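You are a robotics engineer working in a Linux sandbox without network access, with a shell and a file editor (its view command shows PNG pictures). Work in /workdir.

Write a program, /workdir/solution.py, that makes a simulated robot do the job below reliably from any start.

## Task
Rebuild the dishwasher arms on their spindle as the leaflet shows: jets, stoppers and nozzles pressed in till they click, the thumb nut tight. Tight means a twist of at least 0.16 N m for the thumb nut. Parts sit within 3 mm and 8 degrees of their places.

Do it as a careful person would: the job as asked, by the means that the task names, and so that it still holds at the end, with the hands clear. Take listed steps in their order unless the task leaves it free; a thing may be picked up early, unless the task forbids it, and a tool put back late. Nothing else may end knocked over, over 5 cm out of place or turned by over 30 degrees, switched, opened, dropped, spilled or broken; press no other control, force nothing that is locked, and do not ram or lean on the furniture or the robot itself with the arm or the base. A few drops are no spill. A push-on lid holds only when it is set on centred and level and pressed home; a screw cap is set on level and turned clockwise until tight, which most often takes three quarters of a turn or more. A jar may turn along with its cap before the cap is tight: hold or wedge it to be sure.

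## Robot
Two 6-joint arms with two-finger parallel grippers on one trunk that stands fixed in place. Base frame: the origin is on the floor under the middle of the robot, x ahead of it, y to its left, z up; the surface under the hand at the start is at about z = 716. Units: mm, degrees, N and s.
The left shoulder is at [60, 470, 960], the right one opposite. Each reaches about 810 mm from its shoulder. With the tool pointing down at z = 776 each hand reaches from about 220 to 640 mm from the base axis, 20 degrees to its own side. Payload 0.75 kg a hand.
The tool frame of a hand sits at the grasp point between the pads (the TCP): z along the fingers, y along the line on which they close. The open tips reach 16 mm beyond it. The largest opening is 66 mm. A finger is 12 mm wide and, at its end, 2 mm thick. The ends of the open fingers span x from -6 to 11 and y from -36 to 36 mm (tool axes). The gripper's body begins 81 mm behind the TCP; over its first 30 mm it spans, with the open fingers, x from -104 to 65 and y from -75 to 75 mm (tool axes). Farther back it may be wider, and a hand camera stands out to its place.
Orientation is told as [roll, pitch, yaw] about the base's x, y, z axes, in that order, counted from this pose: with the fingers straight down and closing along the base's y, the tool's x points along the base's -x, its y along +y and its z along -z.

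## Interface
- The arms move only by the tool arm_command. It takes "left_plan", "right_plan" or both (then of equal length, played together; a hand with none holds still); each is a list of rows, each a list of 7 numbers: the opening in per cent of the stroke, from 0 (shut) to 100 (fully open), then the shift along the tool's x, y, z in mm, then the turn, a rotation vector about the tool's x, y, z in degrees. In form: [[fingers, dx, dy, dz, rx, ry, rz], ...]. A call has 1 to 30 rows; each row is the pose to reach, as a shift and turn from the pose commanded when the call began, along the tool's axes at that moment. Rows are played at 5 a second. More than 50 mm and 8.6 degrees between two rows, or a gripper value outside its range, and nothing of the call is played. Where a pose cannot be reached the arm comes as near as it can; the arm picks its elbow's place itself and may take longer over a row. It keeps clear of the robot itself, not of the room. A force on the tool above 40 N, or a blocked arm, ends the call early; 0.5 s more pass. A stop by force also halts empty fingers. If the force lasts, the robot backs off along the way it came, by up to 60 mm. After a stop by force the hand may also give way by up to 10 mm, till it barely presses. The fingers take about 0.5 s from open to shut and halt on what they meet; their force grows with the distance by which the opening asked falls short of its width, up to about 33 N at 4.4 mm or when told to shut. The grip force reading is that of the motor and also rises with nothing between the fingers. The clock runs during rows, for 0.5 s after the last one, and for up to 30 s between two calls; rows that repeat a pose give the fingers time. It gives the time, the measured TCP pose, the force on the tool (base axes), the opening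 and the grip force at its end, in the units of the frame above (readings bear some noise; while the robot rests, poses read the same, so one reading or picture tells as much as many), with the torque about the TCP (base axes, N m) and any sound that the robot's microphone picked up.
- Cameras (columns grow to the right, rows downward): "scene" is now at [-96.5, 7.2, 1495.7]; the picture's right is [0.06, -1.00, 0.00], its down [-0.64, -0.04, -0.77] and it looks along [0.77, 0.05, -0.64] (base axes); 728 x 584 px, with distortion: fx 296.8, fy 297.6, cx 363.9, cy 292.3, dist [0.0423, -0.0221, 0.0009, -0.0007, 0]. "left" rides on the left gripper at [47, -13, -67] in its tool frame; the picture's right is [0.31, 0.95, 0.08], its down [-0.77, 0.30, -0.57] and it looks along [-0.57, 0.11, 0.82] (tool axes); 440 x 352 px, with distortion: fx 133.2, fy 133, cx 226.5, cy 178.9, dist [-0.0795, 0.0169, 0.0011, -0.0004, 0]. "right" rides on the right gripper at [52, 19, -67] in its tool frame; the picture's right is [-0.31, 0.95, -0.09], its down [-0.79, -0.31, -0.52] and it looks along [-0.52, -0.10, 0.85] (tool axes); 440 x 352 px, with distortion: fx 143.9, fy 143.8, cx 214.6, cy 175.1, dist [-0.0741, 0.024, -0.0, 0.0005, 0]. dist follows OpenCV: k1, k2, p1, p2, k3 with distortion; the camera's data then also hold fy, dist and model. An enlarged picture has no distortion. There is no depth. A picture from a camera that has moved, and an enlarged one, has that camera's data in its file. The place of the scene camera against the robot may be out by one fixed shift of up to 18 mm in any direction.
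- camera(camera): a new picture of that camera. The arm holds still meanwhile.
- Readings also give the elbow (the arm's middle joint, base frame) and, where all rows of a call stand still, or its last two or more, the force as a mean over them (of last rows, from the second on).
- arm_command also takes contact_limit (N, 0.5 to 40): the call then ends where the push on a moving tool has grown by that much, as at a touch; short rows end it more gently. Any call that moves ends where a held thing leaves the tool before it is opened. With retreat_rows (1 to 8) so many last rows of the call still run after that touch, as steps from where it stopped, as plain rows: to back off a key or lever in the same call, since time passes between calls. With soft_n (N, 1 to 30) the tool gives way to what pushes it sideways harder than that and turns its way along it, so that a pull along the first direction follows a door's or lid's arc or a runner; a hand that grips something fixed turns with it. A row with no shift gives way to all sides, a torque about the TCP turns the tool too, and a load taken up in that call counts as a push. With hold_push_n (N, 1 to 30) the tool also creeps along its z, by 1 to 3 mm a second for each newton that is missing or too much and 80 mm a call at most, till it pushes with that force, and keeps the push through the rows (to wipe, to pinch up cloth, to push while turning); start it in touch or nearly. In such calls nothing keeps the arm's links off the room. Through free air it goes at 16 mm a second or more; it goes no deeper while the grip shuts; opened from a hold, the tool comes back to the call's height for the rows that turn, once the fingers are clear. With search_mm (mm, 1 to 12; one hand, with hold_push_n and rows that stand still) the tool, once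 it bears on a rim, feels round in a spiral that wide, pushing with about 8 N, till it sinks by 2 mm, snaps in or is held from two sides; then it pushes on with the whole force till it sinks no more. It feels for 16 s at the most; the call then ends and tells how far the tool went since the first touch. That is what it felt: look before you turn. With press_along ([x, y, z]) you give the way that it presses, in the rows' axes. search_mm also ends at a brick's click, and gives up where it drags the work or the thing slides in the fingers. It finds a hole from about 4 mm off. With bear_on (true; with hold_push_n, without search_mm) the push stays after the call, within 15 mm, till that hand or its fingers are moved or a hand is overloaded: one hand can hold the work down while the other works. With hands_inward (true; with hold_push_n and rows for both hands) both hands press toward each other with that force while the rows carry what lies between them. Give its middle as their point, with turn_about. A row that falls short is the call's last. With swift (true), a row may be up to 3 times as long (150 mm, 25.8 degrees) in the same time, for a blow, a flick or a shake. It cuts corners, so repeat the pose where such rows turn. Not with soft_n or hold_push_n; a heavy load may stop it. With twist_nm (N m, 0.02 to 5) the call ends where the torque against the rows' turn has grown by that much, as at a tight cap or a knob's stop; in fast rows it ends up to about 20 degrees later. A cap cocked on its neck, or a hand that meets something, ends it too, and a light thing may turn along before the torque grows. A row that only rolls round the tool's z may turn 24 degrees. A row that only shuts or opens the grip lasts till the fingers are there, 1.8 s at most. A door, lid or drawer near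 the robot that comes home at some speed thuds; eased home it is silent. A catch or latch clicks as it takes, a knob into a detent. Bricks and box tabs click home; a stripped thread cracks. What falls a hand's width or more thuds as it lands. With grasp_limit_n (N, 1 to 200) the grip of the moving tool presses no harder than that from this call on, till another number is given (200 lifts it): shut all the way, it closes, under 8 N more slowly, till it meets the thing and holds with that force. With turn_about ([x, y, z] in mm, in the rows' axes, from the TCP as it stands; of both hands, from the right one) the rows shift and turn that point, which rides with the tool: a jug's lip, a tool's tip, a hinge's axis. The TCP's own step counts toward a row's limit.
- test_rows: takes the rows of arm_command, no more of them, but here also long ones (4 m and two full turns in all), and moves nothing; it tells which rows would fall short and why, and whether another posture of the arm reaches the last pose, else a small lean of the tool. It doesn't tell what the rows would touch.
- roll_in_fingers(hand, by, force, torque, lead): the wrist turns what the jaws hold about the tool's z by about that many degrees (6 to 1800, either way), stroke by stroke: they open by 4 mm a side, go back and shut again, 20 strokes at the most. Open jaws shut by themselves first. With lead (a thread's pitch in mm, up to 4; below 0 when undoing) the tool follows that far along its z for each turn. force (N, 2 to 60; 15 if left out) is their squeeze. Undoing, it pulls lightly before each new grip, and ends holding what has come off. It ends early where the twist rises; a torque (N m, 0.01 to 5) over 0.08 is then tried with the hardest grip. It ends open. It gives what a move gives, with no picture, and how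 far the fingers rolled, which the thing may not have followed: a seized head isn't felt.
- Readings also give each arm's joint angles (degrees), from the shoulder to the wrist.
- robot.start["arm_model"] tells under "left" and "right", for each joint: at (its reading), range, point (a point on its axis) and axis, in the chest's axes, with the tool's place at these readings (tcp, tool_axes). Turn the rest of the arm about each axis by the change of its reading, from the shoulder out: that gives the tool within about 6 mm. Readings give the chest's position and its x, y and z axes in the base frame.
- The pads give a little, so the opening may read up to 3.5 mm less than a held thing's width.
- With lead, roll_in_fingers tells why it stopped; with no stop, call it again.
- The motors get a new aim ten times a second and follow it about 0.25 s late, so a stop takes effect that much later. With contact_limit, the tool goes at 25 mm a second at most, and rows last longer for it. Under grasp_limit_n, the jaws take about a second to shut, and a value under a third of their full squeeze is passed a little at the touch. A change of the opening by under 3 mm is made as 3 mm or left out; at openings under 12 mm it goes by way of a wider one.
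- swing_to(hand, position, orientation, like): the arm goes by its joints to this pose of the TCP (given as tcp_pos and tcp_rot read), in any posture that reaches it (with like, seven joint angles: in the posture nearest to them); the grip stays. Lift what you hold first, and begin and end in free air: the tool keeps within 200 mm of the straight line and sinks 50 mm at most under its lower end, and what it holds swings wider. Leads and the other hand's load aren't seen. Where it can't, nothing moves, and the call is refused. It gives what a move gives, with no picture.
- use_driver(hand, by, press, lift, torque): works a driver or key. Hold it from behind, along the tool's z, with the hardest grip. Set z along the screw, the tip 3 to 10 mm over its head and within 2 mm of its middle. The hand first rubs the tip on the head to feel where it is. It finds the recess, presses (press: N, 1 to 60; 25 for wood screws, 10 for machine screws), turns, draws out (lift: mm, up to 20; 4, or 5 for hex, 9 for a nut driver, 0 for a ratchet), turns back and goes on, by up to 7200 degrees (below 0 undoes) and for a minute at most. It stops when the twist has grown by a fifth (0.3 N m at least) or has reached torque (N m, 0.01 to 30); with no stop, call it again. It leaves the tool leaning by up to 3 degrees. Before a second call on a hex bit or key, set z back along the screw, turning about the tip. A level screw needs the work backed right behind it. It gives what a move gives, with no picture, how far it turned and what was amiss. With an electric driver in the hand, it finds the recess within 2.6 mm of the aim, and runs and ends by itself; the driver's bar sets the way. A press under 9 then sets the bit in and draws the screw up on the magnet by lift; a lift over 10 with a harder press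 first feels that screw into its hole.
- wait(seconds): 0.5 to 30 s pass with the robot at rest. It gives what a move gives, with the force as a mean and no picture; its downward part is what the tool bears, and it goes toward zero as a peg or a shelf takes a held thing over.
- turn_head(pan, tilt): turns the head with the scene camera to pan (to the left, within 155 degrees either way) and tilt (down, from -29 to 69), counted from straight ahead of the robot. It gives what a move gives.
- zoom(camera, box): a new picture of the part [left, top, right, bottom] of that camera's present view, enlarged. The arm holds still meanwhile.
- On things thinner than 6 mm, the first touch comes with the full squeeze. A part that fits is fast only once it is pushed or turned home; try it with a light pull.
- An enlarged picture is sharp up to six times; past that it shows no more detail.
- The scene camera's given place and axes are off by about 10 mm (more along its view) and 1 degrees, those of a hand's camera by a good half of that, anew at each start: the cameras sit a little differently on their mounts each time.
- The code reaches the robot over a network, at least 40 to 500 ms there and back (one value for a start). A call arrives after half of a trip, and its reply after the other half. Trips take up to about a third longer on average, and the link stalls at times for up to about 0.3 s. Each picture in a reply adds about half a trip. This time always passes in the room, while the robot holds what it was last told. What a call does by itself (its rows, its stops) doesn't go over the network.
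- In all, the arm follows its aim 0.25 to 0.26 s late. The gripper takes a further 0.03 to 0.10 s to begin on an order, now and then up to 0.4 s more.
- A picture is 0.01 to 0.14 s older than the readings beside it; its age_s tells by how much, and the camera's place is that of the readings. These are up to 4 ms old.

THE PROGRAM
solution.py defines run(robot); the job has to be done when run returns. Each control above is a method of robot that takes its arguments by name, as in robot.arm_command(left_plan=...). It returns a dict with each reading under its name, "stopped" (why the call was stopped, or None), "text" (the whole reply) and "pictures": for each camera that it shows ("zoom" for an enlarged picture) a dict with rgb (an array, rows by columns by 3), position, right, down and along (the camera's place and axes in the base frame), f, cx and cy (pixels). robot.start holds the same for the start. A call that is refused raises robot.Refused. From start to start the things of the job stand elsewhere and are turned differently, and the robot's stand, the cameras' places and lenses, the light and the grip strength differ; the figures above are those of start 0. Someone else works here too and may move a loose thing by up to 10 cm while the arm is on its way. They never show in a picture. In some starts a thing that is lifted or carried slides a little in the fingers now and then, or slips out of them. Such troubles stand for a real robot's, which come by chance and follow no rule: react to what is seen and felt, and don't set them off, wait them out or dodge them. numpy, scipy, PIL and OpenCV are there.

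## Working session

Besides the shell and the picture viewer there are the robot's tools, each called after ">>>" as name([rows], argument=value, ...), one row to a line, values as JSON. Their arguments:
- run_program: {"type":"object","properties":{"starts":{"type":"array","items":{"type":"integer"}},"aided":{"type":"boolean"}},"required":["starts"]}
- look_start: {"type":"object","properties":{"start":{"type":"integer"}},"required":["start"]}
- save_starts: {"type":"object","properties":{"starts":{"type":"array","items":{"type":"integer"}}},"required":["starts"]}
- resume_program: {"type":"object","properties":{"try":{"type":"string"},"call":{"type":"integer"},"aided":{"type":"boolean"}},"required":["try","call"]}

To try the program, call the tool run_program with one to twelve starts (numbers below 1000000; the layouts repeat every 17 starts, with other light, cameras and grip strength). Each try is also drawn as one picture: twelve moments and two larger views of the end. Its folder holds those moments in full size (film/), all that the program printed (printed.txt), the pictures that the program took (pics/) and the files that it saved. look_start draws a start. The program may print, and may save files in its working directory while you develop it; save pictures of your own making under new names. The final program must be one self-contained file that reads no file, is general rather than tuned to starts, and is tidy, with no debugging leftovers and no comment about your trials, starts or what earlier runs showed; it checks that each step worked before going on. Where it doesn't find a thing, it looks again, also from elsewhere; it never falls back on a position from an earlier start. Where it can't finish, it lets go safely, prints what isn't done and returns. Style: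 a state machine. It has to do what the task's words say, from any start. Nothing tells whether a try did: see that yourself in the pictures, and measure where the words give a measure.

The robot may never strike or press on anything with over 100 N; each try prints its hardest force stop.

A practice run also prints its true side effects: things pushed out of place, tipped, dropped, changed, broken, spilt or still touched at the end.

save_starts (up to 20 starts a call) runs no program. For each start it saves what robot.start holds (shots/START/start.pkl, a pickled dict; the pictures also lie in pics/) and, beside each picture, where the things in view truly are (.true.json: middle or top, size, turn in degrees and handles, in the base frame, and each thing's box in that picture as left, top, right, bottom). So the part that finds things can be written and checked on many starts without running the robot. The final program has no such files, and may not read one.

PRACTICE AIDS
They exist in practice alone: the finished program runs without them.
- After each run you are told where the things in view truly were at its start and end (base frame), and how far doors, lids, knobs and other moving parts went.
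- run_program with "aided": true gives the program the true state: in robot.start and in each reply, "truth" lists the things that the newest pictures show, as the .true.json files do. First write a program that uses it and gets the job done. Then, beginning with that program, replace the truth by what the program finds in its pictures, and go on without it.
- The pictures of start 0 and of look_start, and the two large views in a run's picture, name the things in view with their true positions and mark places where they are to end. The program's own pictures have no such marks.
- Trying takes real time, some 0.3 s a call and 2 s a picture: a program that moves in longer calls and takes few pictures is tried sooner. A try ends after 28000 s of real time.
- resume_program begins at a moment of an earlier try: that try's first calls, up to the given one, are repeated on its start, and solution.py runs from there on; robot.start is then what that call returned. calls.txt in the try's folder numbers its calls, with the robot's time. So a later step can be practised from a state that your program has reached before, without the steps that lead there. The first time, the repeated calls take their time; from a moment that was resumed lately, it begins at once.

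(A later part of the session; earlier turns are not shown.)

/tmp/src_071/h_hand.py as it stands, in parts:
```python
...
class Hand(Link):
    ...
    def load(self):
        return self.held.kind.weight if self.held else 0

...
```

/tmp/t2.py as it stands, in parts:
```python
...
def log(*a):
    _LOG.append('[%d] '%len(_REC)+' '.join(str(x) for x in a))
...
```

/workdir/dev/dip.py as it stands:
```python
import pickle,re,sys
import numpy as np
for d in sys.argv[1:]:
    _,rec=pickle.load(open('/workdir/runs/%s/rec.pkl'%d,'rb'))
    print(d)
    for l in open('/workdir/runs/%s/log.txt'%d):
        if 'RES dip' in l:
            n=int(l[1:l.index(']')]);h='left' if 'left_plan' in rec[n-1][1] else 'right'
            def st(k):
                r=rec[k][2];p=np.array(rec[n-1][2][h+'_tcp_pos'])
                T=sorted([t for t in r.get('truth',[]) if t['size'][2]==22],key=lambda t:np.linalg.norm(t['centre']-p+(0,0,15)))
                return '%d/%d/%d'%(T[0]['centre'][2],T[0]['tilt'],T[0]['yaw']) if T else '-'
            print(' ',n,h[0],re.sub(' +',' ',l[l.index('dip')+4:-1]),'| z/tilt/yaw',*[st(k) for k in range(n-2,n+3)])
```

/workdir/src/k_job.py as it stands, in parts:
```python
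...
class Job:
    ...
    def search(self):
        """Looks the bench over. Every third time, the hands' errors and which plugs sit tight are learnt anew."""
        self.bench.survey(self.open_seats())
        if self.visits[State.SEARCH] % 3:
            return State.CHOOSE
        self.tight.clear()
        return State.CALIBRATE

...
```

```bash
cd /workdir && python3 dev/dip.py 077_start3011 077_start13 077_start141421; python3 - <<'E'
import pickle
for d in ['077_start3011','077_start13','077_start141421']:
    _,rec=pickle.load(open('/workdir/runs/%s/rec.pkl'%d,'rb'))
    for r in rec[::-1]:
        if r[2].get('truth') and len(r[2]['truth'])>12:
            print(d)
            for t in r[2]['truth']:
                print('  ',t.get('name'),t['centre'],t.get('tilt'),t.get('yaw'))
            break
E
```

```text
077_start3011
  517 r -2.3 [ 0. 2. -14.] | z/tilt/yaw 780/2/-49 783/1/-49 783/1/-49 782/0/-49 782/0/-49
  594 r -2.0 [ -2. 1. -15.] | z/tilt/yaw 782/1/-173 783/1/-173 783/1/-172 782/0/-172 782/0/-172
  773 r -8.0 [ 0. 0. -9.] | z/tilt/yaw 783/2/99 789/2/99 789/2/99 783/0/99 783/0/99
  875 r -2.0 [ 0. 1. -14.] | z/tilt/yaw 783/2/-52 783/2/-52 783/1/-51 782/0/-51 782/0/-51
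  975 r -2.6 [ -0. -0. -12.] | z/tilt/yaw 782/2/-118 784/2/-118 784/2/-118 782/0/-118 782/0/-118
  1063 r -2.0 [ 12. 12. -10.] | z/tilt/yaw 781/1/-48 783/1/-48 783/1/-48 782/0/-48 782/0/-48
  1112 r -2.1 [ 1. 2. -11.] | z/tilt/yaw 774/3/4 784/0/5 784/1/5 782/0/5 782/0/5
  1170 r -2.7 [ 1. 1. -11.] | z/tilt/yaw 783/1/-107 784/1/-107 785/1/-107 782/0/-107 782/0/-107
  1446 r -3.2 [ -1. 0. -11.] | z/tilt/yaw 820/3/-178 823/3/-178 823/3/-178 821/3/-178 821/3/-178
  1502 r -2.0 [ -0. 2. -13.] | z/tilt/yaw 821/5/102 823/5/102 823/5/102 821/5/102 821/5/102
  1585 r -2.8 [ 0. 1. -12.] | z/tilt/yaw 821/4/-129 822/4/-129 823/4/-129 821/5/-129 821/5/-129
  1688 r -2.6 [ 0. 0. -10.] | z/tilt/yaw 820/3/156 822/3/156 823/3/156 821/3/156 821/3/156
077_start13
  507 r -3.1 [ -0. 1. -13.] | z/tilt/yaw 790/1/-167 792/2/-167 793/2/-166 789/0/-166 789/0/-166
  601 r -3.2 [ 4. 2. -11.] | z/tilt/yaw 790/1/-59 793/2/-59 792/2/-59 790/0/-59 789/0/-59
  680 r -2.8 [ 4. 4. -14.] | z/tilt/yaw 791/2/77 792/2/77 791/2/78 789/0/78 789/0/78
  781 r -2.1 [ 12. 9. -11.] | z/tilt/yaw 790/1/122 791/1/122 790/1/123 789/0/123 789/0/123
  875 r -3.2 [ 4. 4. -10.] | z/tilt/yaw 791/2/-90 793/2/-90 793/2/-90 790/0/-90 789/0/-90
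  976 r -2.3 [ -1. -1. -11.] | z/tilt/yaw 790/1/39 792/2/40 792/2/40 790/0/40 789/0/40
  1032 r -4.1 [ 3. 2. -10.] | z/tilt/yaw 781/3/-21 794/2/-20 794/1/-19 790/0/-19 789/0/-19
  1099 l -3.4 [ 11. -13. -9.] | z/tilt/yaw 789/1/-164 793/1/-164 793/2/-164 790/0/-164 789/0/-164
  1336 r -4.1 [ 1. 1. -10.] | z/tilt/yaw 829/4/-76 831/4/-76 831/4/-76 828/5/-76 828/5/-76
  1398 r -2.0 [ 4. 5. -10.] | z/tilt/yaw 822/9/-112 828/7/-112 828/7/-112 828/6/-112 828/6/-112
  1451 r -2.7 [ 2. 2. -10.] | z/tilt/yaw 828/4/154 830/4/154 830/4/154 828/5/154 828/5/154
  1544 r -4.5 [10. 10. -6.] | z/tilt/yaw 814/7/63 832/3/63 833/2/63 828/4/62 828/4/62
077_start141421
  422 r -2.4 [ 1. 2. -12.] | z/tilt/yaw 782/1/-77 783/0/-77 783/1/-76 781/0/-76 781/0/-76
  518 r -2.4 [ 1. 2. -12.] | z/tilt/yaw 781/1/1 784/1/2 784/2/2 781/0/2 781/0/2
  603 r -3.0 [ 1. 3. -14.] | z/tilt/yaw 782/0/-85 783/1/-87 783/1/-88 781/0/-88 781/0/-88
  684 r -2.3 [ 6. 6. -10.] | z/tilt/yaw 782/1/26 783/1/26 782/2/27 781/0/27 781/0/27
  788 r -2.6 [ 2. 4. -12.] | z/tilt/yaw 782/1/2 783/1/2 784/1/2 781/0/3 781/0/3
  850 l -2.5 [ 7. -8. -11.] | z/tilt/yaw 782/1/78 782/1/78 782/2/79 781/0/79 781/0/79
  907 r -2.5 [ -1. 1. -12.] | z/tilt/yaw 783/1/-69 784/1/-69 784/2/-69 781/0/-69 781/0/-69
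  983 l -2.4 [ -2. 1. -11.] | z/tilt/yaw 781/1/144 783/1/144 783/2/144 781/0/144 781/0/144
  1204 r -3.0 [ -1. 0. -12.] | z/tilt/yaw 817/4/-45 821/4/-45 821/4/-45 820/4/-45 820/4/-45
  1305 r -2.3 [ -0. 1. -12.] | z/tilt/yaw 819/3/-130 820/3/-130 820/3/-130 820/3/-130 820/3/-130
  1379 r -2.8 [ -0. 1. -12.] | z/tilt/yaw 818/3/-126 821/2/-125 821/2/-125 820/2/-124 820/2/-124
  1437 r -3.0 [10. 12. -8.] | z/tilt/yaw 820/4/-170 822/4/-170 822/4/-170 820/4/-170 820/4/-170
077_start3011
   thrust washer [465.0, -178.0, 758.0] 0 -119.0
   wash arm [464.0, -179.0, 774.0] 0 -95.0
   spacer bush [464.0, -179.0, 795.0] 0 120.0
   rinse arm [464.0, -179.0, 813.0] 0 -95.0
   wash jet [459.0, -234.0, 783.0] 0 105.0
   wash jet [456.0, -273.0, 782.0] 0 -173.0
   wash jet [472.0, -84.0, 782.0] 0 -120.0
   wash jet [469.0, -124.0, 782.0] 0 -51.0
   wash jet [476.0, -44.0, 782.0] 0 -51.0
   wash jet [452.0, -313.0, 782.0] 0 -52.0
   clean-out stopper [449.0, -352.0, 782.0] 0 2.0
   clean-out stopper [479.0, -5.0, 782.0] 0 -111.0
   rinse nozzle [476.0, -39.0, 821.0] 3 163.0
   rinse nozzle [471.0, -104.0, 821.0] 3 -120.0
   rinse nozzle [453.0, -319.0, 821.0] 1 -171.0
   rinse nozzle [458.0, -254.0, 820.0] 1 112.0
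077_start13
   thrust washer [482.0, -162.0, 765.0] 0 88.0
   wash arm [483.0, -162.0, 781.0] 0 -94.0
   spacer bush [482.0, -162.0, 802.0] 0 -83.0
   rinse arm [483.0, -161.0, 820.0] 0 -94.0
   wash jet [489.0, -68.0, 789.0] 0 -89.0
   wash jet [479.0, -217.0, 789.0] 0 81.0
   wash jet [492.0, -28.0, 789.0] 0 40.0
   wash jet [486.0, -107.0, 789.0] 0 125.0
   wash jet [476.0, -257.0, 789.0] 0 -59.0
   wash jet [474.0, -297.0, 789.0] 0 -168.0
   clean-out stopper [494.0, 11.0, 789.0] 0 -165.0
   clean-out stopper [471.0, -336.0, 789.0] 0 -19.0
   rinse nozzle [474.0, -301.0, 828.0] 1 -68.0
   rinse nozzle [492.0, -21.0, 828.0] 3 72.0
   rinse nozzle [488.0, -86.0, 828.0] 2 163.0
   rinse nozzle [478.0, -236.0, 828.0] 2 -101.0
077_start141421
   thrust washer [466.0, -160.0, 757.0] 0 -179.0
   wash arm [466.0, -160.0, 773.0] 0 85.0
   spacer bush [466.0, -160.0, 794.0] 0 -111.0
   rinse arm [465.0, -160.0, 812.0] 0 -95.0
   wash jet [478.0, -26.0, 781.0] 0 83.0
   wash jet [471.0, -105.0, 781.0] 0 33.0
   wash jet [474.0, -65.0, 781.0] 0 7.0
   wash jet [454.0, -295.0, 781.0] 0 -76.0
   wash jet [457.0, -255.0, 781.0] 0 4.0
   wash jet [461.0, -215.0, 781.0] 0 -80.0
   clean-out stopper [481.0, 13.0, 781.0] 0 147.0
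   clean-out stopper [450.0, -333.0, 781.0] 0 -65.0
   rinse nozzle [472.0, -85.0, 820.0] 1 -125.0
   rinse nozzle [458.0, -234.0, 820.0] 1 -126.0
   rinse nozzle [453.0, -299.0, 820.0] 1 -43.0
   rinse nozzle [478.0, -20.0, 820.0] 4 -172.0
```

```bash
cd /workdir && dev/lg 077_start3011 760 778 | cut -c1-220; grep -n "lift " runs/077_start*/log.txt | cut -c1-120 | head -80
```

```text
[760] r 1 [0 0 0 1] -> [460.3 -238.0 808.0] F [5 1 6] w 16.2 
[761] see spin:86 wash:94 rins:97 jet:108 jet:99 jet:100 cam [-0.1 0.1 0.2 -0. 0. -0.]
[761] centre -0.0 [0.3 -0.3 -1.1]
[761] STATE press 783.0 real 878
[762] r 1 [0 3 1 5] -> [459.5 -238.0 804.8] F [4 2 6] w 16.2 
[763] r 1 [0 1 0 3] -> [458.8 -237.6 801.4] F [5 4 6] w 16.2 
[764] r 1 [0 2 0 6] -> [458.1 -237.3 798.6] F [0 2 10] w 16.2 
[765] r 1 [0 2 0 6] -> [460.2 -237.3 797.8] F [4 2 17] w 16.2 
[766] see spin:86 wash:89 rins:98 jet:117 jet:99 jet:100 cam [-0.2 -0.3 0.2 0. 0.1 0.]
[766] push 12 [4. 2.4 16.6] [0.1 0.3 1.3] [-2.6 0.3] [-1. -1.6]
[767] r 1 [0 2 1 4] -> [460.7 -237.3 797.7] F [-7 -4 19] w 16.2 
[768] r 1 [0 3 1 3] -> [460.4 -237.3 797.5] F [-8 -3 22] w 16.2 {'heard': 'snap'}
[769] see spin:86 wash:89 rins:98 jet:117 jet:100 jet:100 cam [0.2 0.1 0.1 0. -0. 0.]
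[769] push 20 [-8.1 -2.7 22.1] [-0. 0.1 1.1] [-2.4 0.6] [-0.9 -1.5]
[769] RES pressed 20 1.1 snap
[770] r 5 [0 -22 -5 -43] -> [458.3 -237.0 798.6] F [-1 2 -12] w 16.2 
[770] lift 3.7 [-1. 2. -12.]
[771] r 1 [0 0 0 -2] -> [457.9 -237.0 798.7] F [5 3 -14] w 16.2 
[771] lift 2.4 [5. 3. -14.]
[772] r 1 [0 0 0 -2] -> [457.1 -236.9 799.6] F [3 4 -17] w 16.2 
[772] lift 2.3 [3. 4. -17.]
[773] r 1 [0 0 0 -1] -> [458.2 -236.8 806.0] F [0 0 -9] w 16.2 {'heard': 'pop'}
[773] lift 1.5 [0. 0. -9.]
[773] RES dip -8.0 [0. 0. -9.]
[774] r 2 [0 9 4 15] -> [458.0 -237.3 805.9] F [3 1 2] w 16.2 
[775] r 2 [43 0 0 0] -> [457.9 -237.1 806.0] F [-2 -1 0] w 28.2 
[776] r 4 [43 -10 0 -44] -> [455.6 -237.6 834.0] F [-2 -1 -10] w 28.2 
[777] see spin:88 wash:94 rins:98 rack:100 jet:100 jet:96 jet:100 cam [-0.1 0.1 -0.4 -0.1 -0.1 0.1]
[777] STATE choose 796.4 real 900
[777] PLAN jet (0 0) 22.6 ('left' 40)
[777] STATE fetch 796.4 real 905
[778] r 11 [43 233 2 -215] -> [317.5 -452.7 1028.7] F [9 1 5] w 28.2 
runs/077_start13/log.txt:833:[506]    lift 8.8 [  0.   1. -12.]
runs/077_start13/log.txt:835:[507]    lift 2.1 [ -0.   1. -13.]
runs/077_start13/log.txt:975:[600]    lift 6.7 [  2.   1. -10.]
runs/077_start13/log.txt:977:[601]    lift 2.2 [  4.   2. -11.]
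runs/077_start13/log.txt:1090:[678]    lift 4.8 [ -1.   0. -13.]
runs/077_start13/log.txt:1092:[679]    lift 2.9 [  4.   4. -14.]
runs/077_start13/log.txt:1094:[680]    lift 1.4 [  4.   4. -14.]
runs/077_start13/log.txt:1243:[779]    lift 4.0 [11.  9. -9.]
runs/077_start13/log.txt:1245:[780]    lift 2.2 [  7.   6. -11.]
runs/077_start13/log.txt:1247:[781]    lift 1.6 [ 12.   9. -11.]
runs/077_start13/log.txt:1387:[873]    lift 6.5 [ 6.  6. -9.]
runs/077_start13/log.txt:1389:[874]    lift 3.4 [  4.   4. -10.]
runs/077_start13/log.txt:1391:[875]    lift 1.2 [  4.   4. -10.]
runs/077_start13/log.txt:1543:[975]    lift 9.1 [ -2.  -0. -10.]
runs/077_start13/log.txt:1545:[976]    lift 2.3 [ -1.  -1. -11.]
runs/077_start13/log.txt:1630:[1032]    lift 11.7 [  3.   2. -10.]
runs/077_start13/log.txt:1729:[1098]    lift 11.8 [ 4. -5. -9.]
runs/077_start13/log.txt:1731:[1099]    lift 3.1 [ 11. -13.  -9.]
runs/077_start13/log.txt:2115:[1335]    lift 15.5 [ -1.   1. -10.]
runs/077_start13/log.txt:2117:[1336]    lift 1.1 [  1.   1. -10.]
runs/077_start13/log.txt:2210:[1398]    lift 6.9 [  4.   5. -10.]
runs/077_start13/log.txt:2288:[1450]    lift 8.3 [ 5.  5. -8.]
runs/077_start13/log.txt:2290:[1451]    lift 2.2 [  2.   2. -10.]
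runs/077_start13/log.txt:2431:[1544]    lift 16.1 [10. 10. -6.]
runs/077_start141421/log.txt:695:[421]    lift 9.0 [  0.   0. -13.]
runs/077_start141421/log.txt:697:[422]    lift 2.0 [  1.   2. -12.]
runs/077_start141421/log.txt:839:[517]    lift 7.2 [  1.   1. -12.]
runs/077_start141421/log.txt:841:[518]    lift 3.1 [  1.   2. -12.]
runs/077_start141421/log.txt:963:[601]    lift 4.3 [  1.   2. -11.]
runs/077_start141421/log.txt:965:[602]    lift 2.4 [  2.   3. -14.]
runs/077_start141421/log.txt:967:[603]    lift 1.9 [  1.   3. -14.]
runs/077_start141421/log.txt:1082:[682]    lift 4.8 [ 5.  4. -9.]
runs/077_start141421/log.txt:1084:[683]    lift 2.1 [11. 11. -9.]
runs/077_start141421/log.txt:1086:[684]    lift 1.6 [  6.   6. -10.]
runs/077_start141421/log.txt:1238:[786]    lift 6.8 [  6.   6. -10.]
runs/077_start141421/log.txt:1240:[787]    lift 2.8 [  0.   2. -11.]
runs/077_start141421/log.txt:1242:[788]    lift 1.6 [  2.   4. -12.]
runs/077_start141421/log.txt:1333:[848]    lift 8.1 [ 8. -8. -8.]
runs/077_start141421/log.txt:1335:[849]    lift 1.2 [  8.  -9. -10.]
runs/077_start141421/log.txt:1337:[850]    lift 1.0 [  7.  -8. -11.]
runs/077_start141421/log.txt:1421:[906]    lift 12.5 [ -1.   1. -12.]
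runs/077_start141421/log.txt:1423:[907]    lift 1.5 [ -1.   1. -12.]
runs/077_start141421/log.txt:1537:[982]    lift 10.7 [  1.  -2. -11.]
runs/077_start141421/log.txt:1539:[983]    lift 2.8 [ -2.   1. -11.]
runs/077_start141421/log.txt:1892:[1203]    lift 14.8 [ -1.   0. -11.]
runs/077_start141421/log.txt:1894:[1204]    lift 3.4 [ -1.   0. -12.]
runs/077_start141421/log.txt:2045:[1304]    lift 7.4 [  0.   1. -11.]
runs/077_start141421/log.txt:2047:[1305]    lift 2.2 [ -0.   1. -12.]
runs/077_start141421/log.txt:2156:[1378]    lift 7.7 [  2.   2. -12.]
runs/077_start141421/log.txt:2158:[1379]    lift 3.4 [ -0.   1. -12.]
runs/077_start141421/log.txt:2244:[1436]    lift 16.1 [ 7.  9. -8.]
runs/077_start141421/log.txt:2246:[1437]    lift 1.3 [10. 12. -8.]
runs/077_start3011/log.txt:848:[516]    lift 8.3 [ -3.  -0. -13.]
runs/077_start3011/log.txt:850:[517]    lift 3.9 [  0.   2. -14.]
runs/077_start3011/log.txt:962:[592]    lift 5.5 [ -2.   1. -13.]
runs/077_start3011/log.txt:964:[593]    lift 2.5 [ -1.   1. -15.]
runs/077_start3011/log.txt:966:[594]    lift 1.2 [ -2.   1. -15.]
runs/077_start3011/log.txt:1245:[770]    lift 3.7 [ -1.   2. -12.]
runs/077_start3011/log.txt:1247:[771]    lift 2.4 [  5.   3. -14.]
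runs/077_start3011/log.txt:1249:[772]    lift 2.3 [  3.   4. -17.]
runs/077_start3011/log.txt:1251:[773]    lift 1.5 [ 0.  0. -9.]
runs/077_start3011/log.txt:1400:[872]    lift 3.7 [  0.  -1. -11.]
runs/077_start3011/log.txt:1402:[873]    lift 2.6 [ -1.  -1. -12.]
runs/077_start3011/log.txt:1404:[874]    lift 1.7 [  1.   2. -13.]
runs/077_start3011/log.txt:1406:[875]    lift 1.4 [  0.   1. -14.]
runs/077_start3011/log.txt:1554:[973]    lift 6.5 [  2.   3. -12.]
runs/077_start3011/log.txt:1556:[974]    lift 4.3 [  2.   2. -12.]
runs/077_start3011/log.txt:1558:[975]    lift 2.1 [ -0.  -0. -12.]
runs/077_start3011/log.txt:1691:[1062]    lift 9.1 [ 9. 10. -9.]
runs/077_start3011/log.txt:1693:[1063]    lift 3.2 [ 12.  12. -10.]
runs/077_start3011/log.txt:1769:[1112]    lift 11.5 [  1.   2. -11.]
runs/077_start3011/log.txt:1854:[1168]    lift 12.1 [  6.   7. -10.]
runs/077_start3011/log.txt:1856:[1169]    lift 3.5 [ -1.  -1. -10.]
runs/077_start3011/log.txt:1858:[1170]    lift 1.5 [  1.   1. -11.]
runs/077_start3011/log.txt:2299:[1445]    lift 10.9 [ -1.  -0. -11.]
runs/077_start3011/log.txt:2301:[1446]    lift 2.3 [ -1.   0. -11.]
runs/077_start3011/log.txt:2384:[1501]    lift 8.6 [  2.   2. -12.]
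runs/077_start3011/log.txt:2386:[1502]    lift 3.5 [ -0.   2. -13.]
runs/077_start3011/log.txt:2505:[1583]    lift 8.5 [11. 10. -9.]
runs/077_start3011/log.txt:2507:[1584]    lift 2.5 [ 3.  4. -9.]
```

```bash
cd /workdir && cat src/h_hand.py
```

```text
# ---------------------------------------------------------------- arms and hands

JOINT_AXES = np.array([UP, LEFT, LEFT, AHEAD, LEFT, AHEAD])
TOOL_AXES = turn(LEFT * np.pi / 2)
LINK_WEIGHTS = np.array([0, 8, 7, 0, 1, 7.5])                   # N
USUAL_POSTURE = np.array([0, -25, 50, 0, 65, 0]) * DEG
USUAL_TORQUES = np.array([0, 8, 3, 0, 0, 0])                    # N m
JOINT_DOUBTS = np.array([[2, 2.5, 2.5, 3.5, 3, 3],              # degrees
                         [0, .2, .3, .7, .7, 0],                # degrees per N m
                         [1.5, 1.5, 1.5, 1.5, 1.5, 1.5]])       # degrees per radian
HAND_PLAY = spread(.7, .7, .3, .3)
STROKE = 66
PINCH = np.array([2.5, 0, 11])                                  # where the fingers hold a thing
TIP = np.array([6.5, 0, 16])                                    # where shut, leaning fingers push
EYE = np.array([50, 0, -67])                                    # about where the hand's camera is
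LEAST_BEND, EASY_BEND = 22 * DEG, 48 * DEG                      # of the elbow
FOLDING = np.array([[0, -.5, -.05, 0, .55, 0],                  # the turns that bend the elbow: the shoulder's part,
                    [0, -.5, 1, 0, -.5, 0]])                    # and the whole
SAG = np.array([2, 0, 3.5])                                     # how far inward and under its aim a sinking arm rests
GIVE = np.array([.2, .2, .16, .5, .5, 0]) * DEG / 1000          # of each joint, per N mm
MOST_TRIM = np.array([10, 10, 18, 2, 2, 2]) * MM_AND_DEGREES
PARKED = np.array([260, 0, 70])                                 # from the shoulder


class Chain:
    """An ideal arm with waist, shoulder, elbow, forearm roll, wrist bend and spin; at zero angles it points ahead."""

    def __init__(self, model, chest):
        joints = np.array([model['point'][1], model['point'][3], model['point'][5], model['tcp']]) + chest
        self.shoulder = joints[0]
        self.upper, self.fore, self.hand = np.linalg.norm(np.diff(joints, axis=0), axis=1)

    def forward(self, angles):
        """The tool's pose, the places of the joints and of the tool, and the joints' axes."""
        places, axes, rotation = [self.shoulder], [], np.eye(3)
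        for angle, axis, link in zip(angles, JOINT_AXES, (0, self.upper, self.fore, 0, 0, self.hand)):
            rotation = rotation @ turn(axis * angle)
            axes.append(rotation @ axis)
            places.append(places[-1] + rotation[:, 0] * link)
        return frame(places[-1], rotation @ TOOL_AXES), np.array(places), np.array(axes)

    def pose(self, angles):
        return self.forward(angles)[0]

    def to_wrist(self, pose):
        return pose[:3, 3] - pose[:3, 2] * self.hand - self.shoulder

    def angles(self, pose, least_bend=0.0):
        wrist = self.to_wrist(pose)
        cosine = (wrist @ wrist - self.upper ** 2 - self.fore ** 2) / (2 * self.upper * self.fore)
        elbow = np.arccos(np.clip(cosine, -1, np.cos(least_bend)))
        crook = np.arctan2(self.fore * np.sin(elbow), self.upper + self.fore * np.cos(elbow))
        waist, shoulder = heading(wrist), -np.arcsin(unit(wrist)[2]) - crook
        rest = (turn(UP * waist) @ turn(LEFT * (shoulder + elbow))).T @ pose[:3, :3] @ TOOL_AXES.T
        down = np.copysign(1, -rest[2, 0])
        roll, spin = np.arctan2(down * rest[1, 0], -down * rest[2, 0]), np.arctan2(down * rest[0, 1], down * rest[0, 2])
        return np.array([waist, shoulder, elbow, roll, down * np.arccos(np.clip(rest[0, 0], -1, 1)), spin])

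    def error_terms(self, angles):
        """What each joint's error grows with: nothing, the weight that it bears, and its angle."""
        _, places, axes = self.forward(angles)
        middles = (places[:-1] + places[1:]) / 2
        torques = [-LINK_WEIGHTS[j:] @ np.cross(axes[j], middles[j:] - places[j])[:, 2] / 1000 for j in range(6)]
        return np.array([np.ones(6), torques - USUAL_TORQUES, angles - USUAL_POSTURE])


class Hand(Link):
    """A gripper. Its pose is the true one on the bench: that of the readings, put right by what its camera has seen."""

    def __init__(self, bench, name):
        belief, start = bench.belief, bench.robot.start
        super().__init__(belief, Link(belief, bench.base), frame(), HAND_PLAY)
        self.bench, self.robot, self.name = bench, bench.robot, name
        self.chain = Chain(start['arm_model'][name], start['chest position'])
        self.side = np.sign(self.chain.shoulder[1])
        self.home = self.chain.angles(frame(self.chain.shoulder + PARKED, FINGERS_DOWN))
        self.errors = belief.add(JOINT_DOUBTS.ravel())
        self.fingers = {side: Thing(belief, kind, self) for side, kind in FINGERS.items()}
        bench.hands.append(self)
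        bench.fingers += self.fingers.values()
        self.angles, self.opening, self.heard = USUAL_POSTURE, STROKE, ''
        self.read(start)
        self.aim, self.goal, self.trim = self.reading, self.angles, np.zeros(6)
        self.held = self.anchor = None
        self.lens = start['pictures'][name]
        self.camera = Link(belief, self, inverse(self.reading) @ camera_pose(self.lens))
        self.doubt()

    def doubt(self):
        """Forgets what has been learnt of the arm's errors."""
        for span, deviations in ((self.parent.span, spread(2, 2, .3, .1)), (self.errors, JOINT_DOUBTS.ravel()),
                                 (self.camera.span, spread(4, 5, .6, .6))):
            self.belief.loosen(span, deviations, keep=0)

    def read(self, reply):
        axes = Rotation.from_euler('xyz', reply[self.name + '_tcp_rot'], degrees=True).as_matrix() @ FINGERS_DOWN
        self.note_pose(frame(reply[self.name + '_tcp_pos'], axes))
        self.width, self.joints = reply[self.name + '_gripper_width'], reply[self.name + '_joint angles']
        self.force = np.array(reply[self.name + '_wrist_force'])
        self.twist = reply[self.name + '_ft_torque'] @ -axes[:, 2]
        self.heard += reply.get('heard') or ''
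        for side, finger in self.fingers.items():
            finger.local, finger.found = frame(LEFT * side * self.width / 2), True
        return reply

    def note_pose(self, reading):
        angles = self.chain.angles(reading)
        keep = np.exp(-length(angles - self.angles) / (30 * DEG))
        self.belief.loosen(self.span, HAND_PLAY * np.sqrt(1 - keep ** 2), keep)
        self.reading, self.angles, self.terms = reading, angles, self.chain.error_terms(angles)

    def joint_errors(self, terms):
        return (self.belief.mean[self.errors].reshape(terms.shape) * terms).sum(0) * DEG

    def offset(self):
        return nudged(self.chain.forward(self.angles + self.joint_errors(self.terms))[0], self.step())

    def motion(self):
        motion, base = super().motion(), self.parent.pose()
        _, places, axes = self.chain.forward(self.angles + self.joint_errors(self.terms))
        joints = twists(apply(base, places[:-1]), axes @ base[:3, :3].T)
        motion[:, self.errors] = np.hstack([joints * term for term in self.terms])
        return motion

    def angles_for(self, target):
        """The angles that would be read with the tool truly at the target."""
        angles = true = self.chain.angles(nudged(inverse(self.parent.pose()) @ target, -self.step()), LEAST_BEND)
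        for _ in range(2):
            angles = true - self.joint_errors(self.chain.error_terms(angles))
        return angles

    def grips(self):
        return bool(self.held) and not self.opening and self.width > 3

    def load(self):
        return self.held.kind.weight if self.held else 0

    def drag(self, angles):
        """How far the joints of a rising arm trail their aims: the more, the more weight the shoulder bears."""
        torque = (self.chain.error_terms(angles)[1] + USUAL_TORQUES)[1] + .55 * self.load()
        return np.array([0, .6 + .28 * torque, .65 + 1.5 * max(1 - angles[2] / EASY_BEND, 0), 0, -.4, 0]) * DEG

    def line(self, first, last):
        """Postures from one to another along a straight line, with the tool turning as the joints would turn it."""
        start, end = (self.chain.pose(angles)[:3, 3] for angles in (first, last))
        count = int(max(length(end - start) / 38, length(last - first) / (20 * DEG))) + 1
        steps = zip(np.linspace(start, end, count + 1)[1:], np.linspace(first, last, count + 1)[1:])
        return [self.chain.angles(frame(point, self.chain.pose(angles)[:3, :3])) for point, angles in steps]

    def play(self, poses, **options):
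        for first in range(0, len(poses), 20):
            part = poses[first:first + 20]
            rows = [np.r_[100 * self.opening / STROKE, step[:3, 3], turn_vector(step[:3, :3]) / DEG].tolist()
                    for step in inverse(self.aim) @ part]
            reply = self.read(self.robot.arm_command(**{self.name + '_plan': rows}, **options))
            self.aim = part[-1]
            self.heed(reply)
        return reply

    def heed(self, reply):
        if reply['stopped']:
            for hand in self.bench.hands:
                hand.read(reply)
                hand.aim, hand.goal = hand.reading, hand.angles
            raise (Halted if 'force' in reply['stopped'] else Trouble)(f'the {self.name} arm {reply["stopped"]}')

    def wait(self, seconds):
        with suppress(Halted):
            self.heed(self.read(self.robot.wait(seconds=seconds)))

    def follow(self, postures, stride, **options):
        poses = []
        for first, last in zip([self.chain.angles(self.aim), *postures], postures):
            step = gap(self.chain.pose(last), self.chain.pose(first))
            count = int(max(length(step[:3]) / stride, length(step[3:]) / (7 * DEG))) + 1
            poses += map(self.chain.pose, np.linspace(first, last, count + 1)[1:])
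        return self.play(poses, **options)

    def move(self, target, stride=10, lifting=0.0, push=0.0, **options):
        """Goes straight to a pose, allowing for this share of a rising arm's drag and for a downward push (N)."""
        first, self.goal = self.goal, self.angles_for(target)
        _, places, axes = self.chain.forward(self.goal)
        load = GIVE * np.cross(axes, places[-1] - places[:-1])[:, 2] * push
        return self.follow(self.line(first, self.goal) - lifting * self.drag(self.goal) - load, stride, **options)

    def glide(self, target):
        """A short move that keeps to its height, whichever way the shoulder turns."""
        self.move(target, lifting=1 if self.angles_for(target)[1] < self.angles[1] else .15)

    def cross(self, over_here, over_there, target):
        """Goes up, across and down. Near full reach, shoulder and elbow move in turn, lest friction stop the arm."""
        def bent(angles, bend, part=1):
            return angles + max(bend - angles[2], 0) * FOLDING[part]

        def rising(*postures):
            return [angles - self.drag(angles) for angles in postures]

        down = self.angles_for(target)
        up = bent(self.angles_for(over_here), min(self.angles[2] - 2 * DEG, EASY_BEND))
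        across = bent(self.angles_for(over_there), min(down[2] - 2 * DEG, EASY_BEND))
        if up[2] < EASY_BEND - DEG:
            self.follow(rising(self.angles, bent(up, EASY_BEND, 0)), 12)
            postures = [self.angles, self.angles, bent(up, EASY_BEND), bent(up, EASY_BEND)]
        else:
            postures = rising(*self.line(self.goal, up))
        postures += rising(*self.line(bent(up, EASY_BEND), bent(across, EASY_BEND)))
        if across[2] < EASY_BEND - DEG:
            self.follow(postures + rising(bent(across, EASY_BEND, 0)), 30)
            postures = [self.angles, self.angles, across]
        self.goal = down
        self.follow(postures + self.line(across, down), 40)

    def flip(self, over_here, over_there, target):
        """Goes up, across and down, where the wrist is bent upward at one end of the way."""
        self.move(over_here, 25, lifting=1)
        across = self.angles_for(over_there)
        self.swing(across - self.drag(across))
        self.move(target, 25)

    def reset_trim(self):
        self.trim = np.r_[turn(UP * self.angles[0]) @ SAG + UP * self.load(), 0, 0, 0]

    def lower(self, target, point, gain, by_wrist=True, push=0.0, **options):
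        """One stage of a descent. Gives how far a point of the tool misses its mark, and allows for that from now on.

        Small sideways misses are best made up for by the wrist, which has the least friction.
        """
        self.move(nudged(target, self.trim), push=push, **options)
        miss = apply(self.pose(), point) - apply(target, point)
        shift = -np.dot(gain, miss)
        swivel = by_wrist * np.cross(target[:3, 2], shift * (1, 1, 0)) / self.chain.hand
        self.trim = np.clip(self.trim + np.r_[shift, swivel], -MOST_TRIM, MOST_TRIM)
        return miss

    def open_to(self, opening, **options):
        self.opening = min(opening, STROKE)
        return self.play([self.aim] * 2, **options)

    def shut(self, hard=True):
        """Closes gently till the fingers meet something, then squeezes."""
        self.open_to(0, grasp_limit_n=6)
        if hard:
            self.open_to(0, grasp_limit_n=200)

    def swing(self, angles):
        """Goes to a posture by the joints; after that the aim is known exactly."""
        pose = self.chain.pose(angles)
        rotation = Rotation.from_matrix(pose[:3, :3] @ FINGERS_DOWN).as_euler('xyz', degrees=True)
        joints = self.joints + np.insert((angles - self.angles) / DEG * np.where(JOINT_AXES[:, 1], 1, -self.side), 2, 0)
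        reply = self.read(self.robot.swing_to(hand=self.name, position=pose[:3, 3].tolist(),
                                              orientation=rotation.tolist(), like=joints.tolist()))
        self.aim, self.goal = pose, angles
        self.heed(reply)

    def view(self, field=.9):
        """An enlarged picture about the fingertips; field is the tangent of half its width."""
        size = np.array(self.lens['rgb'].shape[1::-1])
        seen = apply(inverse(self.camera.offset()), PINCH + UP * 15)
        half = size / 2 * min(2 * field * self.lens['f'] / size[0], .9)
        middle = seen[:2] / seen[2] * self.lens['f'] + (self.lens['cx'], self.lens['cy'])
        picture = enlarged(self.robot, self.name, size, middle, half)
        self.note_pose(camera_pose(picture) @ inverse(self.camera.local))
        return View(picture, self.camera, self.bench.things + self.bench.fingers)

    def other(self):
        return next(hand for hand in self.bench.hands if hand is not self)

    def shoulder(self):
        return apply(self.parent.pose(), self.chain.shoulder)

    def spare_reach(self, pose):
        return self.chain.upper + self.chain.fore - length(self.chain.to_wrist(inverse(self.parent.pose()) @ pose))

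    def outward(self, point):
        return heading(point - self.shoulder())


def pinching(point, bearing, lean=0.0):
    """The tool's pose when it pinches at a point, with the fingers leaning toward a bearing and closing across it."""
    return frame(point, turn(UP * bearing) @ turn(-LEFT * lean) @ FINGERS_DOWN) @ frame(-PINCH)
```

```bash
cd /workdir && grep -oh "'heard': '[^']*'" runs/*/log.txt | sort | uniq -c; sed -n '770,778p' runs/077_start3011/calls.txt; python3 - <<'E'
import glob,re
from collections import Counter
C=Counter();ex={}
for f in sorted(glob.glob('/workdir/runs/*/log.txt')):
    st=None
    for l in open(f):
        m=re.search(r'STATE (\w+)',l)
        if m: st=m[1]
        m=re.search(r"'heard': '([^']*)'",l)
        if m:
            C[st,m[1]]+=1; ex.setdefault((st,m[1]),[]).append(f.split('/')[3]+':'+l[:6])
for k,v in sorted(C.items(),key=str): print(k,v,ex[k][-4:] if v<40 else '')
E
```

```text
      2 'heard': 'pop'
    829 'heard': 'snap'
     38 'heard': 'thud'
      1 'heard': 'thud, thud, thud'
770 790.5 s arm_command
771 791.3 s arm_command
772 792.1 s arm_command
773 792.9 s arm_command
774 793.9 s arm_command
775 795.0 s arm_command
776 796.4 s arm_command
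777 796.4 s zoom
778 804.5 s arm_command
('back_off', 'pop') 1 ['047_start1:[1286]']
('fetch', 'thud') 31 ['047_start8:[135] ', '047_start8:[178] ', '047_start8:[199] ', '047_start8:[220] ']
('fetch', 'thud, thud, thud') 1 ['017_start9:[179] ']
('free_hands', 'thud') 5 ['047_start0:[1379]', '047_start16:[1102]', '047_start5:[1823]', '051_start15:[1102]']
('insert', 'snap') 1 ['047_start0:[1226]']
('insert', 'thud') 1 ['055_start40:[1392]']
('leave_rack', 'thud') 1 ['052_start6:[580] ']
('poke', 'snap') 2 ['055_start52:[730] ', '058_start114:[861] ']
('press', 'pop') 1 ['077_start3011:[773] ']
('press', 'snap') 825 
(None, 'snap') 1 ['042_start5:[13] a']
```

```bash
cd /workdir && cat src/j_moves.py; diff /tmp/src_071/k_job.py src/k_job.py; diff /tmp/src_071/j_moves.py src/j_moves.py; grep -n "HOLES =\|HOLES,.* =" src/*.py
```

```text
# ---------------------------------------------------------------- handling things

HEADROOM = 28
HOVER, *STAGES = 58, 42, 28, 17, 9, 3
PULL, MOST_PULLS = 17, 60    # N; of five seconds each
HALF_STROKE = 140 * DEG      # of the wrist
WIDEST_SWEEP = 25 * DEG      # of a spray arm, in one go
PITCH = 1.5
TIGHT, FIRM = .2, .26        # N m: the least twist that leaves no doubt, and the one aimed for
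LEVEL = np.diag([1, 1, 0])


def travel(hand, target, tries=4):
    """Goes to a pose, over all that stands in the way."""
    relief, points, start = Relief(hand.bench, hand.held), gripper_skin(hand.width), hand.pose()
    if hand.held:
        points = np.vstack([points, apply(hand.held.offset(), thing_skin(hand.held.kind))])
    path = [nudged(start, gap(target, start) * share) for share in np.linspace(0, 1, 30)]
    height = HEADROOM + max(pose[2, 3] + relief.sunk(apply(pose, points), 14).max() for pose in path)
    over_here, over_there = (shifted(pose, UP * max(height - pose[2, 3], 5)) for pose in (start, target))
    try:
        if min(hand.angles[4], hand.angles_for(target)[4]) < 0:
            hand.flip(shifted(over_here, UP * 40), shifted(over_there, UP * 40), target)
        else:
            hand.cross(over_here, over_there, target)
        with suppress(hand.robot.Refused):
            hand.swing(hand.goal)
    except Halted:
        if not tries:
            raise
        travel(hand, target, tries - 1)


def park(hand):
    if not hand.anchor and length(hand.angles - hand.home) > 15 * DEG:
        travel(hand, hand.parent.pose() @ hand.chain.pose(hand.home))


def rise(hand, height):
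    target = shifted(hand.pose(), UP * height)
    try:
        hand.move(target, min(height / 2, 15), lifting=1)
    except Halted:
        hand.move(target, 3, lifting=.5)


def peer_at(hands, spot, distance, leans):
    """Takes a hand to so far from a spot, with its camera on it, and gives the view from there."""
    holds = [pinching((0, 0, 0), bearing, lean * DEG) @ frame(unit(EYE - PINCH) * distance)
             for bearing in BEARINGS for lean in leans]
    _, hand, hold, goal = easiest(hands, [frame(spot)], holds, STROKE, Relief(hands[0].bench))
    park(hand.other())
    hand.opening = STROKE
    travel(hand, goal @ hold)
    view = hand.view()
    view.absorb(list(hand.fingers.values()) + hand.bench.known())
    return view


def sight(hand, *things):
    """Looks with the hand's camera. Gives those of the things that show neither at their places nor close by."""
    view, belief, lost = hand.view(), hand.belief, set()
    scores = view.absorb(list(hand.fingers.values()) + hand.bench.known())
    for thing in things:
        if scores.get(thing, 1) < MATCH:
            before = belief.cov.copy()
            thing.unsettle(10)
            if view.absorb(hand.bench.riders(thing)).get(thing, 0) < MATCH:
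                belief.cov = before
                lost.add(thing)
                log('RES lost', thing.kind.name, round(scores[thing], 2))
    return lost


def insist(lost):
    for thing in lost:
        thing.found = thing.in_hand() or thing.kind in ARMS and thing.parent is not None
        raise Lost(f'the {thing.kind.name} is not where it should be')


def approach(hand, target, point, *watched):
    """Brings a point of the tool to just over its place at the pose target(), and watches things on the way."""
    travel(hand, slanting(hand, target(), HOVER))
    hand.reset_trim()
    lost = set(watched)
    for height in STAGES:
        first = height == STAGES[0]
        miss = hand.lower(slanting(hand, target(), height), point, .8 if first else np.diag([.5, .5, .35]), not first)
        if miss[2] > 9 and hand.force[2] > 15 and not first:
            raise Trouble(f'something is in the way of the {hand.name} hand')
        for thing in watched:
            thing.unsettle(2 if first else .1)
        lost &= sight(hand, *watched)
        if not first:
            insist(lost)
        log('   stage', height, (apply(hand.pose(), point) - apply(slanting(hand, target(), height), point)).round(1))


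def centre(hand, goal, rim):
    """Sinks the held thing past a rim, so high over its goal, in small steps: each only when it is centred."""
    thing = hand.held
    height = (thing.pose() - goal())[2, 3]
    for _ in range(30):
        hand.lower(shifted(goal(), UP * height) @ inverse(thing.offset()), thing.offset()[:3, 3], .6 * LEVEL)
        sight(hand)
        off = (thing.pose() - goal())[:3, 3] - UP * rim
        log('   centre', round(height - rim, 1), off.round(1))
        if off[2] < -1 or height < rim - 6:
            return
        if length(off[:2]) < .3 + .2 * abs(height - rim):
            height -= max(off[2] / 3, 1.3)


def rub_in(hand, goal, rim):
    """Rubs the held thing lightly on a rim, so high over its goal, in a growing spiral till it is well past."""
    thing, height = hand.held, rim - 1
    for angle in np.arange(0, 1440, 45) * DEG:
        aside = turn(UP * angle)[:, 0] * angle / 8
        target = shifted(goal, UP * (height - 3.5 - length(aside))) @ inverse(thing.offset())
        swivel = np.cross(target[:3, 2], aside) / hand.chain.hand
        hand.lower(nudged(target, np.r_[aside, swivel]), thing.offset()[:3, 3], .2 * LEVEL)
        height = min(height, (thing.pose() - goal)[2, 3])
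        log('   rub', round(angle / DEG), ((thing.pose() - goal)[:3, 3] - UP * rim).round(1), hand.force.round())
        if height < rim - 7:
            break
    log('RES rubbed', round(angle / DEG), (thing.pose() - goal)[:3, 3] - UP * rim)


def sink(hand, goal, push):
    """Lowers the held thing toward a pose till it rests and is pushed so hard. Gives the height that is left."""
    target, point, free = goal @ inverse(hand.held.offset()), hand.held.offset()[:3, 3], 3
    top = height = left = (hand.held.pose() - goal)[2, 3]
    while left > -3 and left - height < 30:
        stride = np.clip(min(top - left, left) / 2, 3, 10)
        height -= stride
        before, left = left, height + hand.lower(shifted(target, UP * height), point, .3 * LEVEL, by_wrist=False)[2]
        hand.trim[3:] -= .3 * gap(hand.pose(), target)[3:]
        log('   sink', round(height), (apply(hand.pose(), point) - apply(target, point)).round(1), round(hand.force[2] - free, 1), (gap(hand.pose(), target)[3:] / DEG).round(1))
        if before - left > .7 * stride:
            free = max(hand.force[2], 1)
        elif hand.force[2] - free > (push if before - left < .25 * stride else 22) and left - height > push:
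            break
    return left


def surround(hand, thing, hold, opening, top):
    """Goes down with open fingers till the tool has the pose hold on a thing, whose top is so high."""
    hand.opening = opening
    entry = top - apply(thing.pose() @ hold, PINCH)[2]
    approach(hand, lambda: above(hand, thing.pose() @ hold, entry), PINCH, thing)
    for height in np.linspace(entry + STAGES[-1], 0, int(entry / 6) + 2)[1:]:
        miss = hand.lower(above(hand, thing.pose() @ hold, height), PINCH, .5)
        log('   final', miss.round(1))
    if length(miss) > 5:
        raise Trouble(f'the fingers did not get round the {thing.kind.name}')


def grasp(hand, thing, hold):
    width, top = thing.kind.across(hold), apply(thing.pose(), thing.kind.corners)[:, 2].max()
    surround(hand, thing, hold, width + SPARE_OPENING, top)
    hand.shut()
    if abs(hand.width - width) > 6:
        raise Trouble(f'the fingers missed the {thing.kind.name}')


def pick(hand, thing, hold):
    grasp(hand, thing, hold)
    thing.unsettle(1.5)
    sight(hand, thing)
    thing.hang_on(hand)
    thing.unsettle()
    hand.held = thing
    log('   held', thing.offset()[:3, 3], thing.offset()[:3, 2])


def clearance(plug, rack, seat):
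    """How far a plug is out of its seat in a rack."""
    return apply(inverse(rack.pose() @ seat), plug.pose()[:3, 3])[2]


def comes_free(hand, rack, seat):
    """Lifts the held plug from its seat. Tells whether the rack has stayed on the bench."""
    rise(hand, STEM + 6)
    views = [hand.view(1.2)]
    stayed = rack, None, flat(*rack.pose()[:2, 3], 0, yaw_of(rack.pose())), spread(4, 0, 0, 3)
    lifted = rack, None, hand.held.pose() @ inverse(seat), spread(3, 3, 3, 3)
    if not (hand.bench.choose([stayed], views, GOOD_MATCH) or hand.bench.choose([stayed, lifted], views, MATCH)):
        raise Trouble('the rack is not where it was')
    log('   clearance', apply(inverse(rack.pose() @ seat), hand.held.pose()[:3, 3]), rack.pose()[2])
    return clearance(hand.held, rack, seat) > STEM - 2


def creeps_free(hand, rack, seat):
    """Pulls steadily at the held plug, no harder than the steadied rack stays down for. Tells whether it came out."""
    plug, start, pull = hand.held, hand.pose(), PULL / 2
    for _ in range(MOST_PULLS):
        if (rack.pose() @ seat)[2, 3] < seat[2, 3] + 2:
            hand.move(shifted(start, UP * clearance(plug, rack, seat)), lifting=1, push=-pull)
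            pull = min(pull + 3, PULL)
        hand.wait(5)
        plug.unsettle()
        rack.loosen(spread(1.5, 1, 1, 2))
        sight(hand, plug, rack)
        log('   pull', round(clearance(plug, rack, seat), 1), round((rack.pose() @ seat)[2, 3] - seat[2, 3], 1), round(hand.pose()[2, 3] - start[2, 3], 1), hand.force.round(), _state(hand))
        if clearance(plug, rack, seat) > STEM + 1:
            log('RES drawn after', _)
            return True
    return False


def bring(hand, goal, entry, *watched):
    """Carries the held thing to just over the place where it first meets its seat, so high over the goal."""
    thing, foot = hand.held, hand.held.offset()[:3, 3]
    approach(hand, lambda: shifted(goal(), UP * entry) @ inverse(thing.offset()), foot, thing, *watched)
    log('   held', thing.offset()[:3, 3], thing.offset()[:3, 2])


def slide(hand, way, hold, height):
    """Takes a thing along a way, so high over the bench top; hold is the tool's pose on the thing."""
    for pose in way[1:]:
        hand.glide(shifted(pose, UP * height) @ hold)
        log('   slide', (gap(hand.pose() @ inverse(hold), pose) / MM_AND_DEGREES).round(1))


def shove(hand, thing, hold, way):
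    """Grips a large thing, slides it along a way with its weight on the bench top, and leaves it there."""
    park(hand.other())
    pick(hand, thing, hold)
    slide(hand, way, inverse(thing.offset()), 1 - 1.5 * thing.kind.weight)
    insist(release(hand, None, flat(*thing.pose()[:2, 3], 0, yaw_of(thing.pose())), spread(3, 0, 0, 3)))


def sweep(hands, arm, angle):
    """Turns a fitted spray arm: open fingers push its end round and then shut, which brings it to their middle."""
    end, half, top = arm.kind.solids[0].high
    play = np.clip(angle, *mirrored((STROKE / 2 - half - 5) / end))
    grips_on_ends = [pinching((side * (end - 7), 0, top - 5), bearing, lean * DEG)
                     for side in (-1, 1) for bearing in (0, np.pi) for lean in (0, 25)]
    start, goal = arm.pose(), arm.pose() @ flat(0, 0, 0, angle - play)
    choices = [(0, [start @ flat(0, 0, 0, play) @ grip]) for grip in grips_on_ends]
    _, hand, hold, _ = best_plan(hands, arm.kind, start, choices, [goal], Relief(hands[0].bench, arm))
    if not hand:
        raise Trouble(f'the {arm.kind.name} cannot be turned')
    park(hand.other())
    surround(hand, arm, hold, STROKE, start[2, 3] + top)
    start = arm.pose()
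    for turned in np.linspace(0, angle - play, int(np.ceil(abs(angle - play) / (3 * DEG))) + 1)[1:]:
        hand.lower(start @ flat(0, 0, 0, turned) @ hold, PINCH, .6, by_wrist=False)
    hand.shut(hard=False)
    hand.open_to(STROKE)
    arm.put(arm.parent, arm.offset() @ flat(0, 0, 0, angle), spread(.3, .2, .3, 3))
    rise(hand, 40)
    sight(hand, arm)
    park(hand)
    hand.bench.check_arms()     # the other arm may have turned along


def wound_back(hand, pose):
    """A pose of the tool, turned about its axis so that the wrist has a whole clockwise stroke before it."""
    return pose @ flat(0, 0, 0, -HALF_STROKE - hand.angles_for(pose)[5])


def twirl(hand, twists, push=0.0):
    """Turns the held nut for a stroke, or till it is firm. Gives the twist beyond the wrist's usual friction."""
    nut = hand.held
    hold, pose = inverse(nut.offset()), flat(*nut.pose()[:3, 3], yaw_of(nut.pose()))
    most, stiff = 0, 0
    while hand.angles[5] < HALF_STROKE - 10 * DEG and most < FIRM and stiff < 7:
        step = 5 if stiff else 20
        pose = pose @ flat(0, 0, -PITCH * step / 360, -step * DEG)
        hand.lower(pose @ hold, PINCH, 0, push=push)
        twists.append(hand.twist)
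        excess = twists[-2:] - np.median(twists)
        most, stiff = max(most, excess.mean()), stiff + 1 if excess.max() > .1 else 0
    log('RES twirl', round(most, 2), round(np.median(twists), 2), np.round(twists[-5:], 2), round(hand.angles[5] / DEG), hand.heard)
    return most


def let_go(hand):
    """Takes the load off the arm, then opens the fingers."""
    hand.move(hand.pose(), lifting=.35)
    hand.open_to(hand.width + SPARE_OPENING + 1)
    hand.held = hand.anchor = None


def release(hand, parent, local, deviations):
    """Leaves the held thing on a parent. Gives it as lost if it doesn't show there."""
    thing = hand.held
    let_go(hand)
    thing.put(parent, local, deviations)
    rise(hand, 30)
    return sight(hand, thing)


def withdraw(hand):
    """Sets down what is held, right where it is, and parks the hand."""
    thing = hand.held
    if hand.grips():
        hand.reset_trim()
        with suppress(Trouble):
            sink(hand, shifted(thing.pose(), -UP * thing.pose()[2, 3]), 2)
    if thing:
        thing.forget()
    if thing or hand.anchor or not hand.opening:
        let_go(hand)
    park(hand)


6a7
> PAST_LEVEL = 3                          # how far a plug lifts its arm before it is let go
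354a356,367
>     def lift_past_level(self, place):
>         """Lifts the tipped arm by the held plug, so that it won't spring up against the fingertips as they open."""
>         hand, level = self.plan.hand, self.seat.holder.pose() @ place
>         target = hand.pose()
>         for _ in range(4):
>             short = (level - self.thing.pose())[2, 3] + PAST_LEVEL
>             if short > 1:
>                 target = shifted(target, UP * short)
>                 hand.move(target, lifting=1)
>                 log('   lift', round(short, 1), hand.force.round())
>         log('RES dip', round((level - self.thing.pose())[2, 3], 1), hand.force.round())
> 
362,365c375,376
<         dip = (self.seat.holder.pose() @ place - plug.pose())[2, 3]
<         with suppress(Halted):      # the arm is brought level, lest it spring up against the opening fingertips
<             hand.move(shifted(hand.pose(), UP * max(dip, 0)), lifting=1)
<         log('RES dip', round(dip, 1), round((self.seat.holder.pose() @ place - plug.pose())[2, 3], 1), hand.force.round())
---
>         with suppress(Halted):
>             self.lift_past_level(place)
src/c_kit.py:49:JET_HOLES, STOPPER_HOLES, NOZZLE_HOLES = mirrored(55, 95, 135), mirrored(174), mirrored(75, 140)
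```

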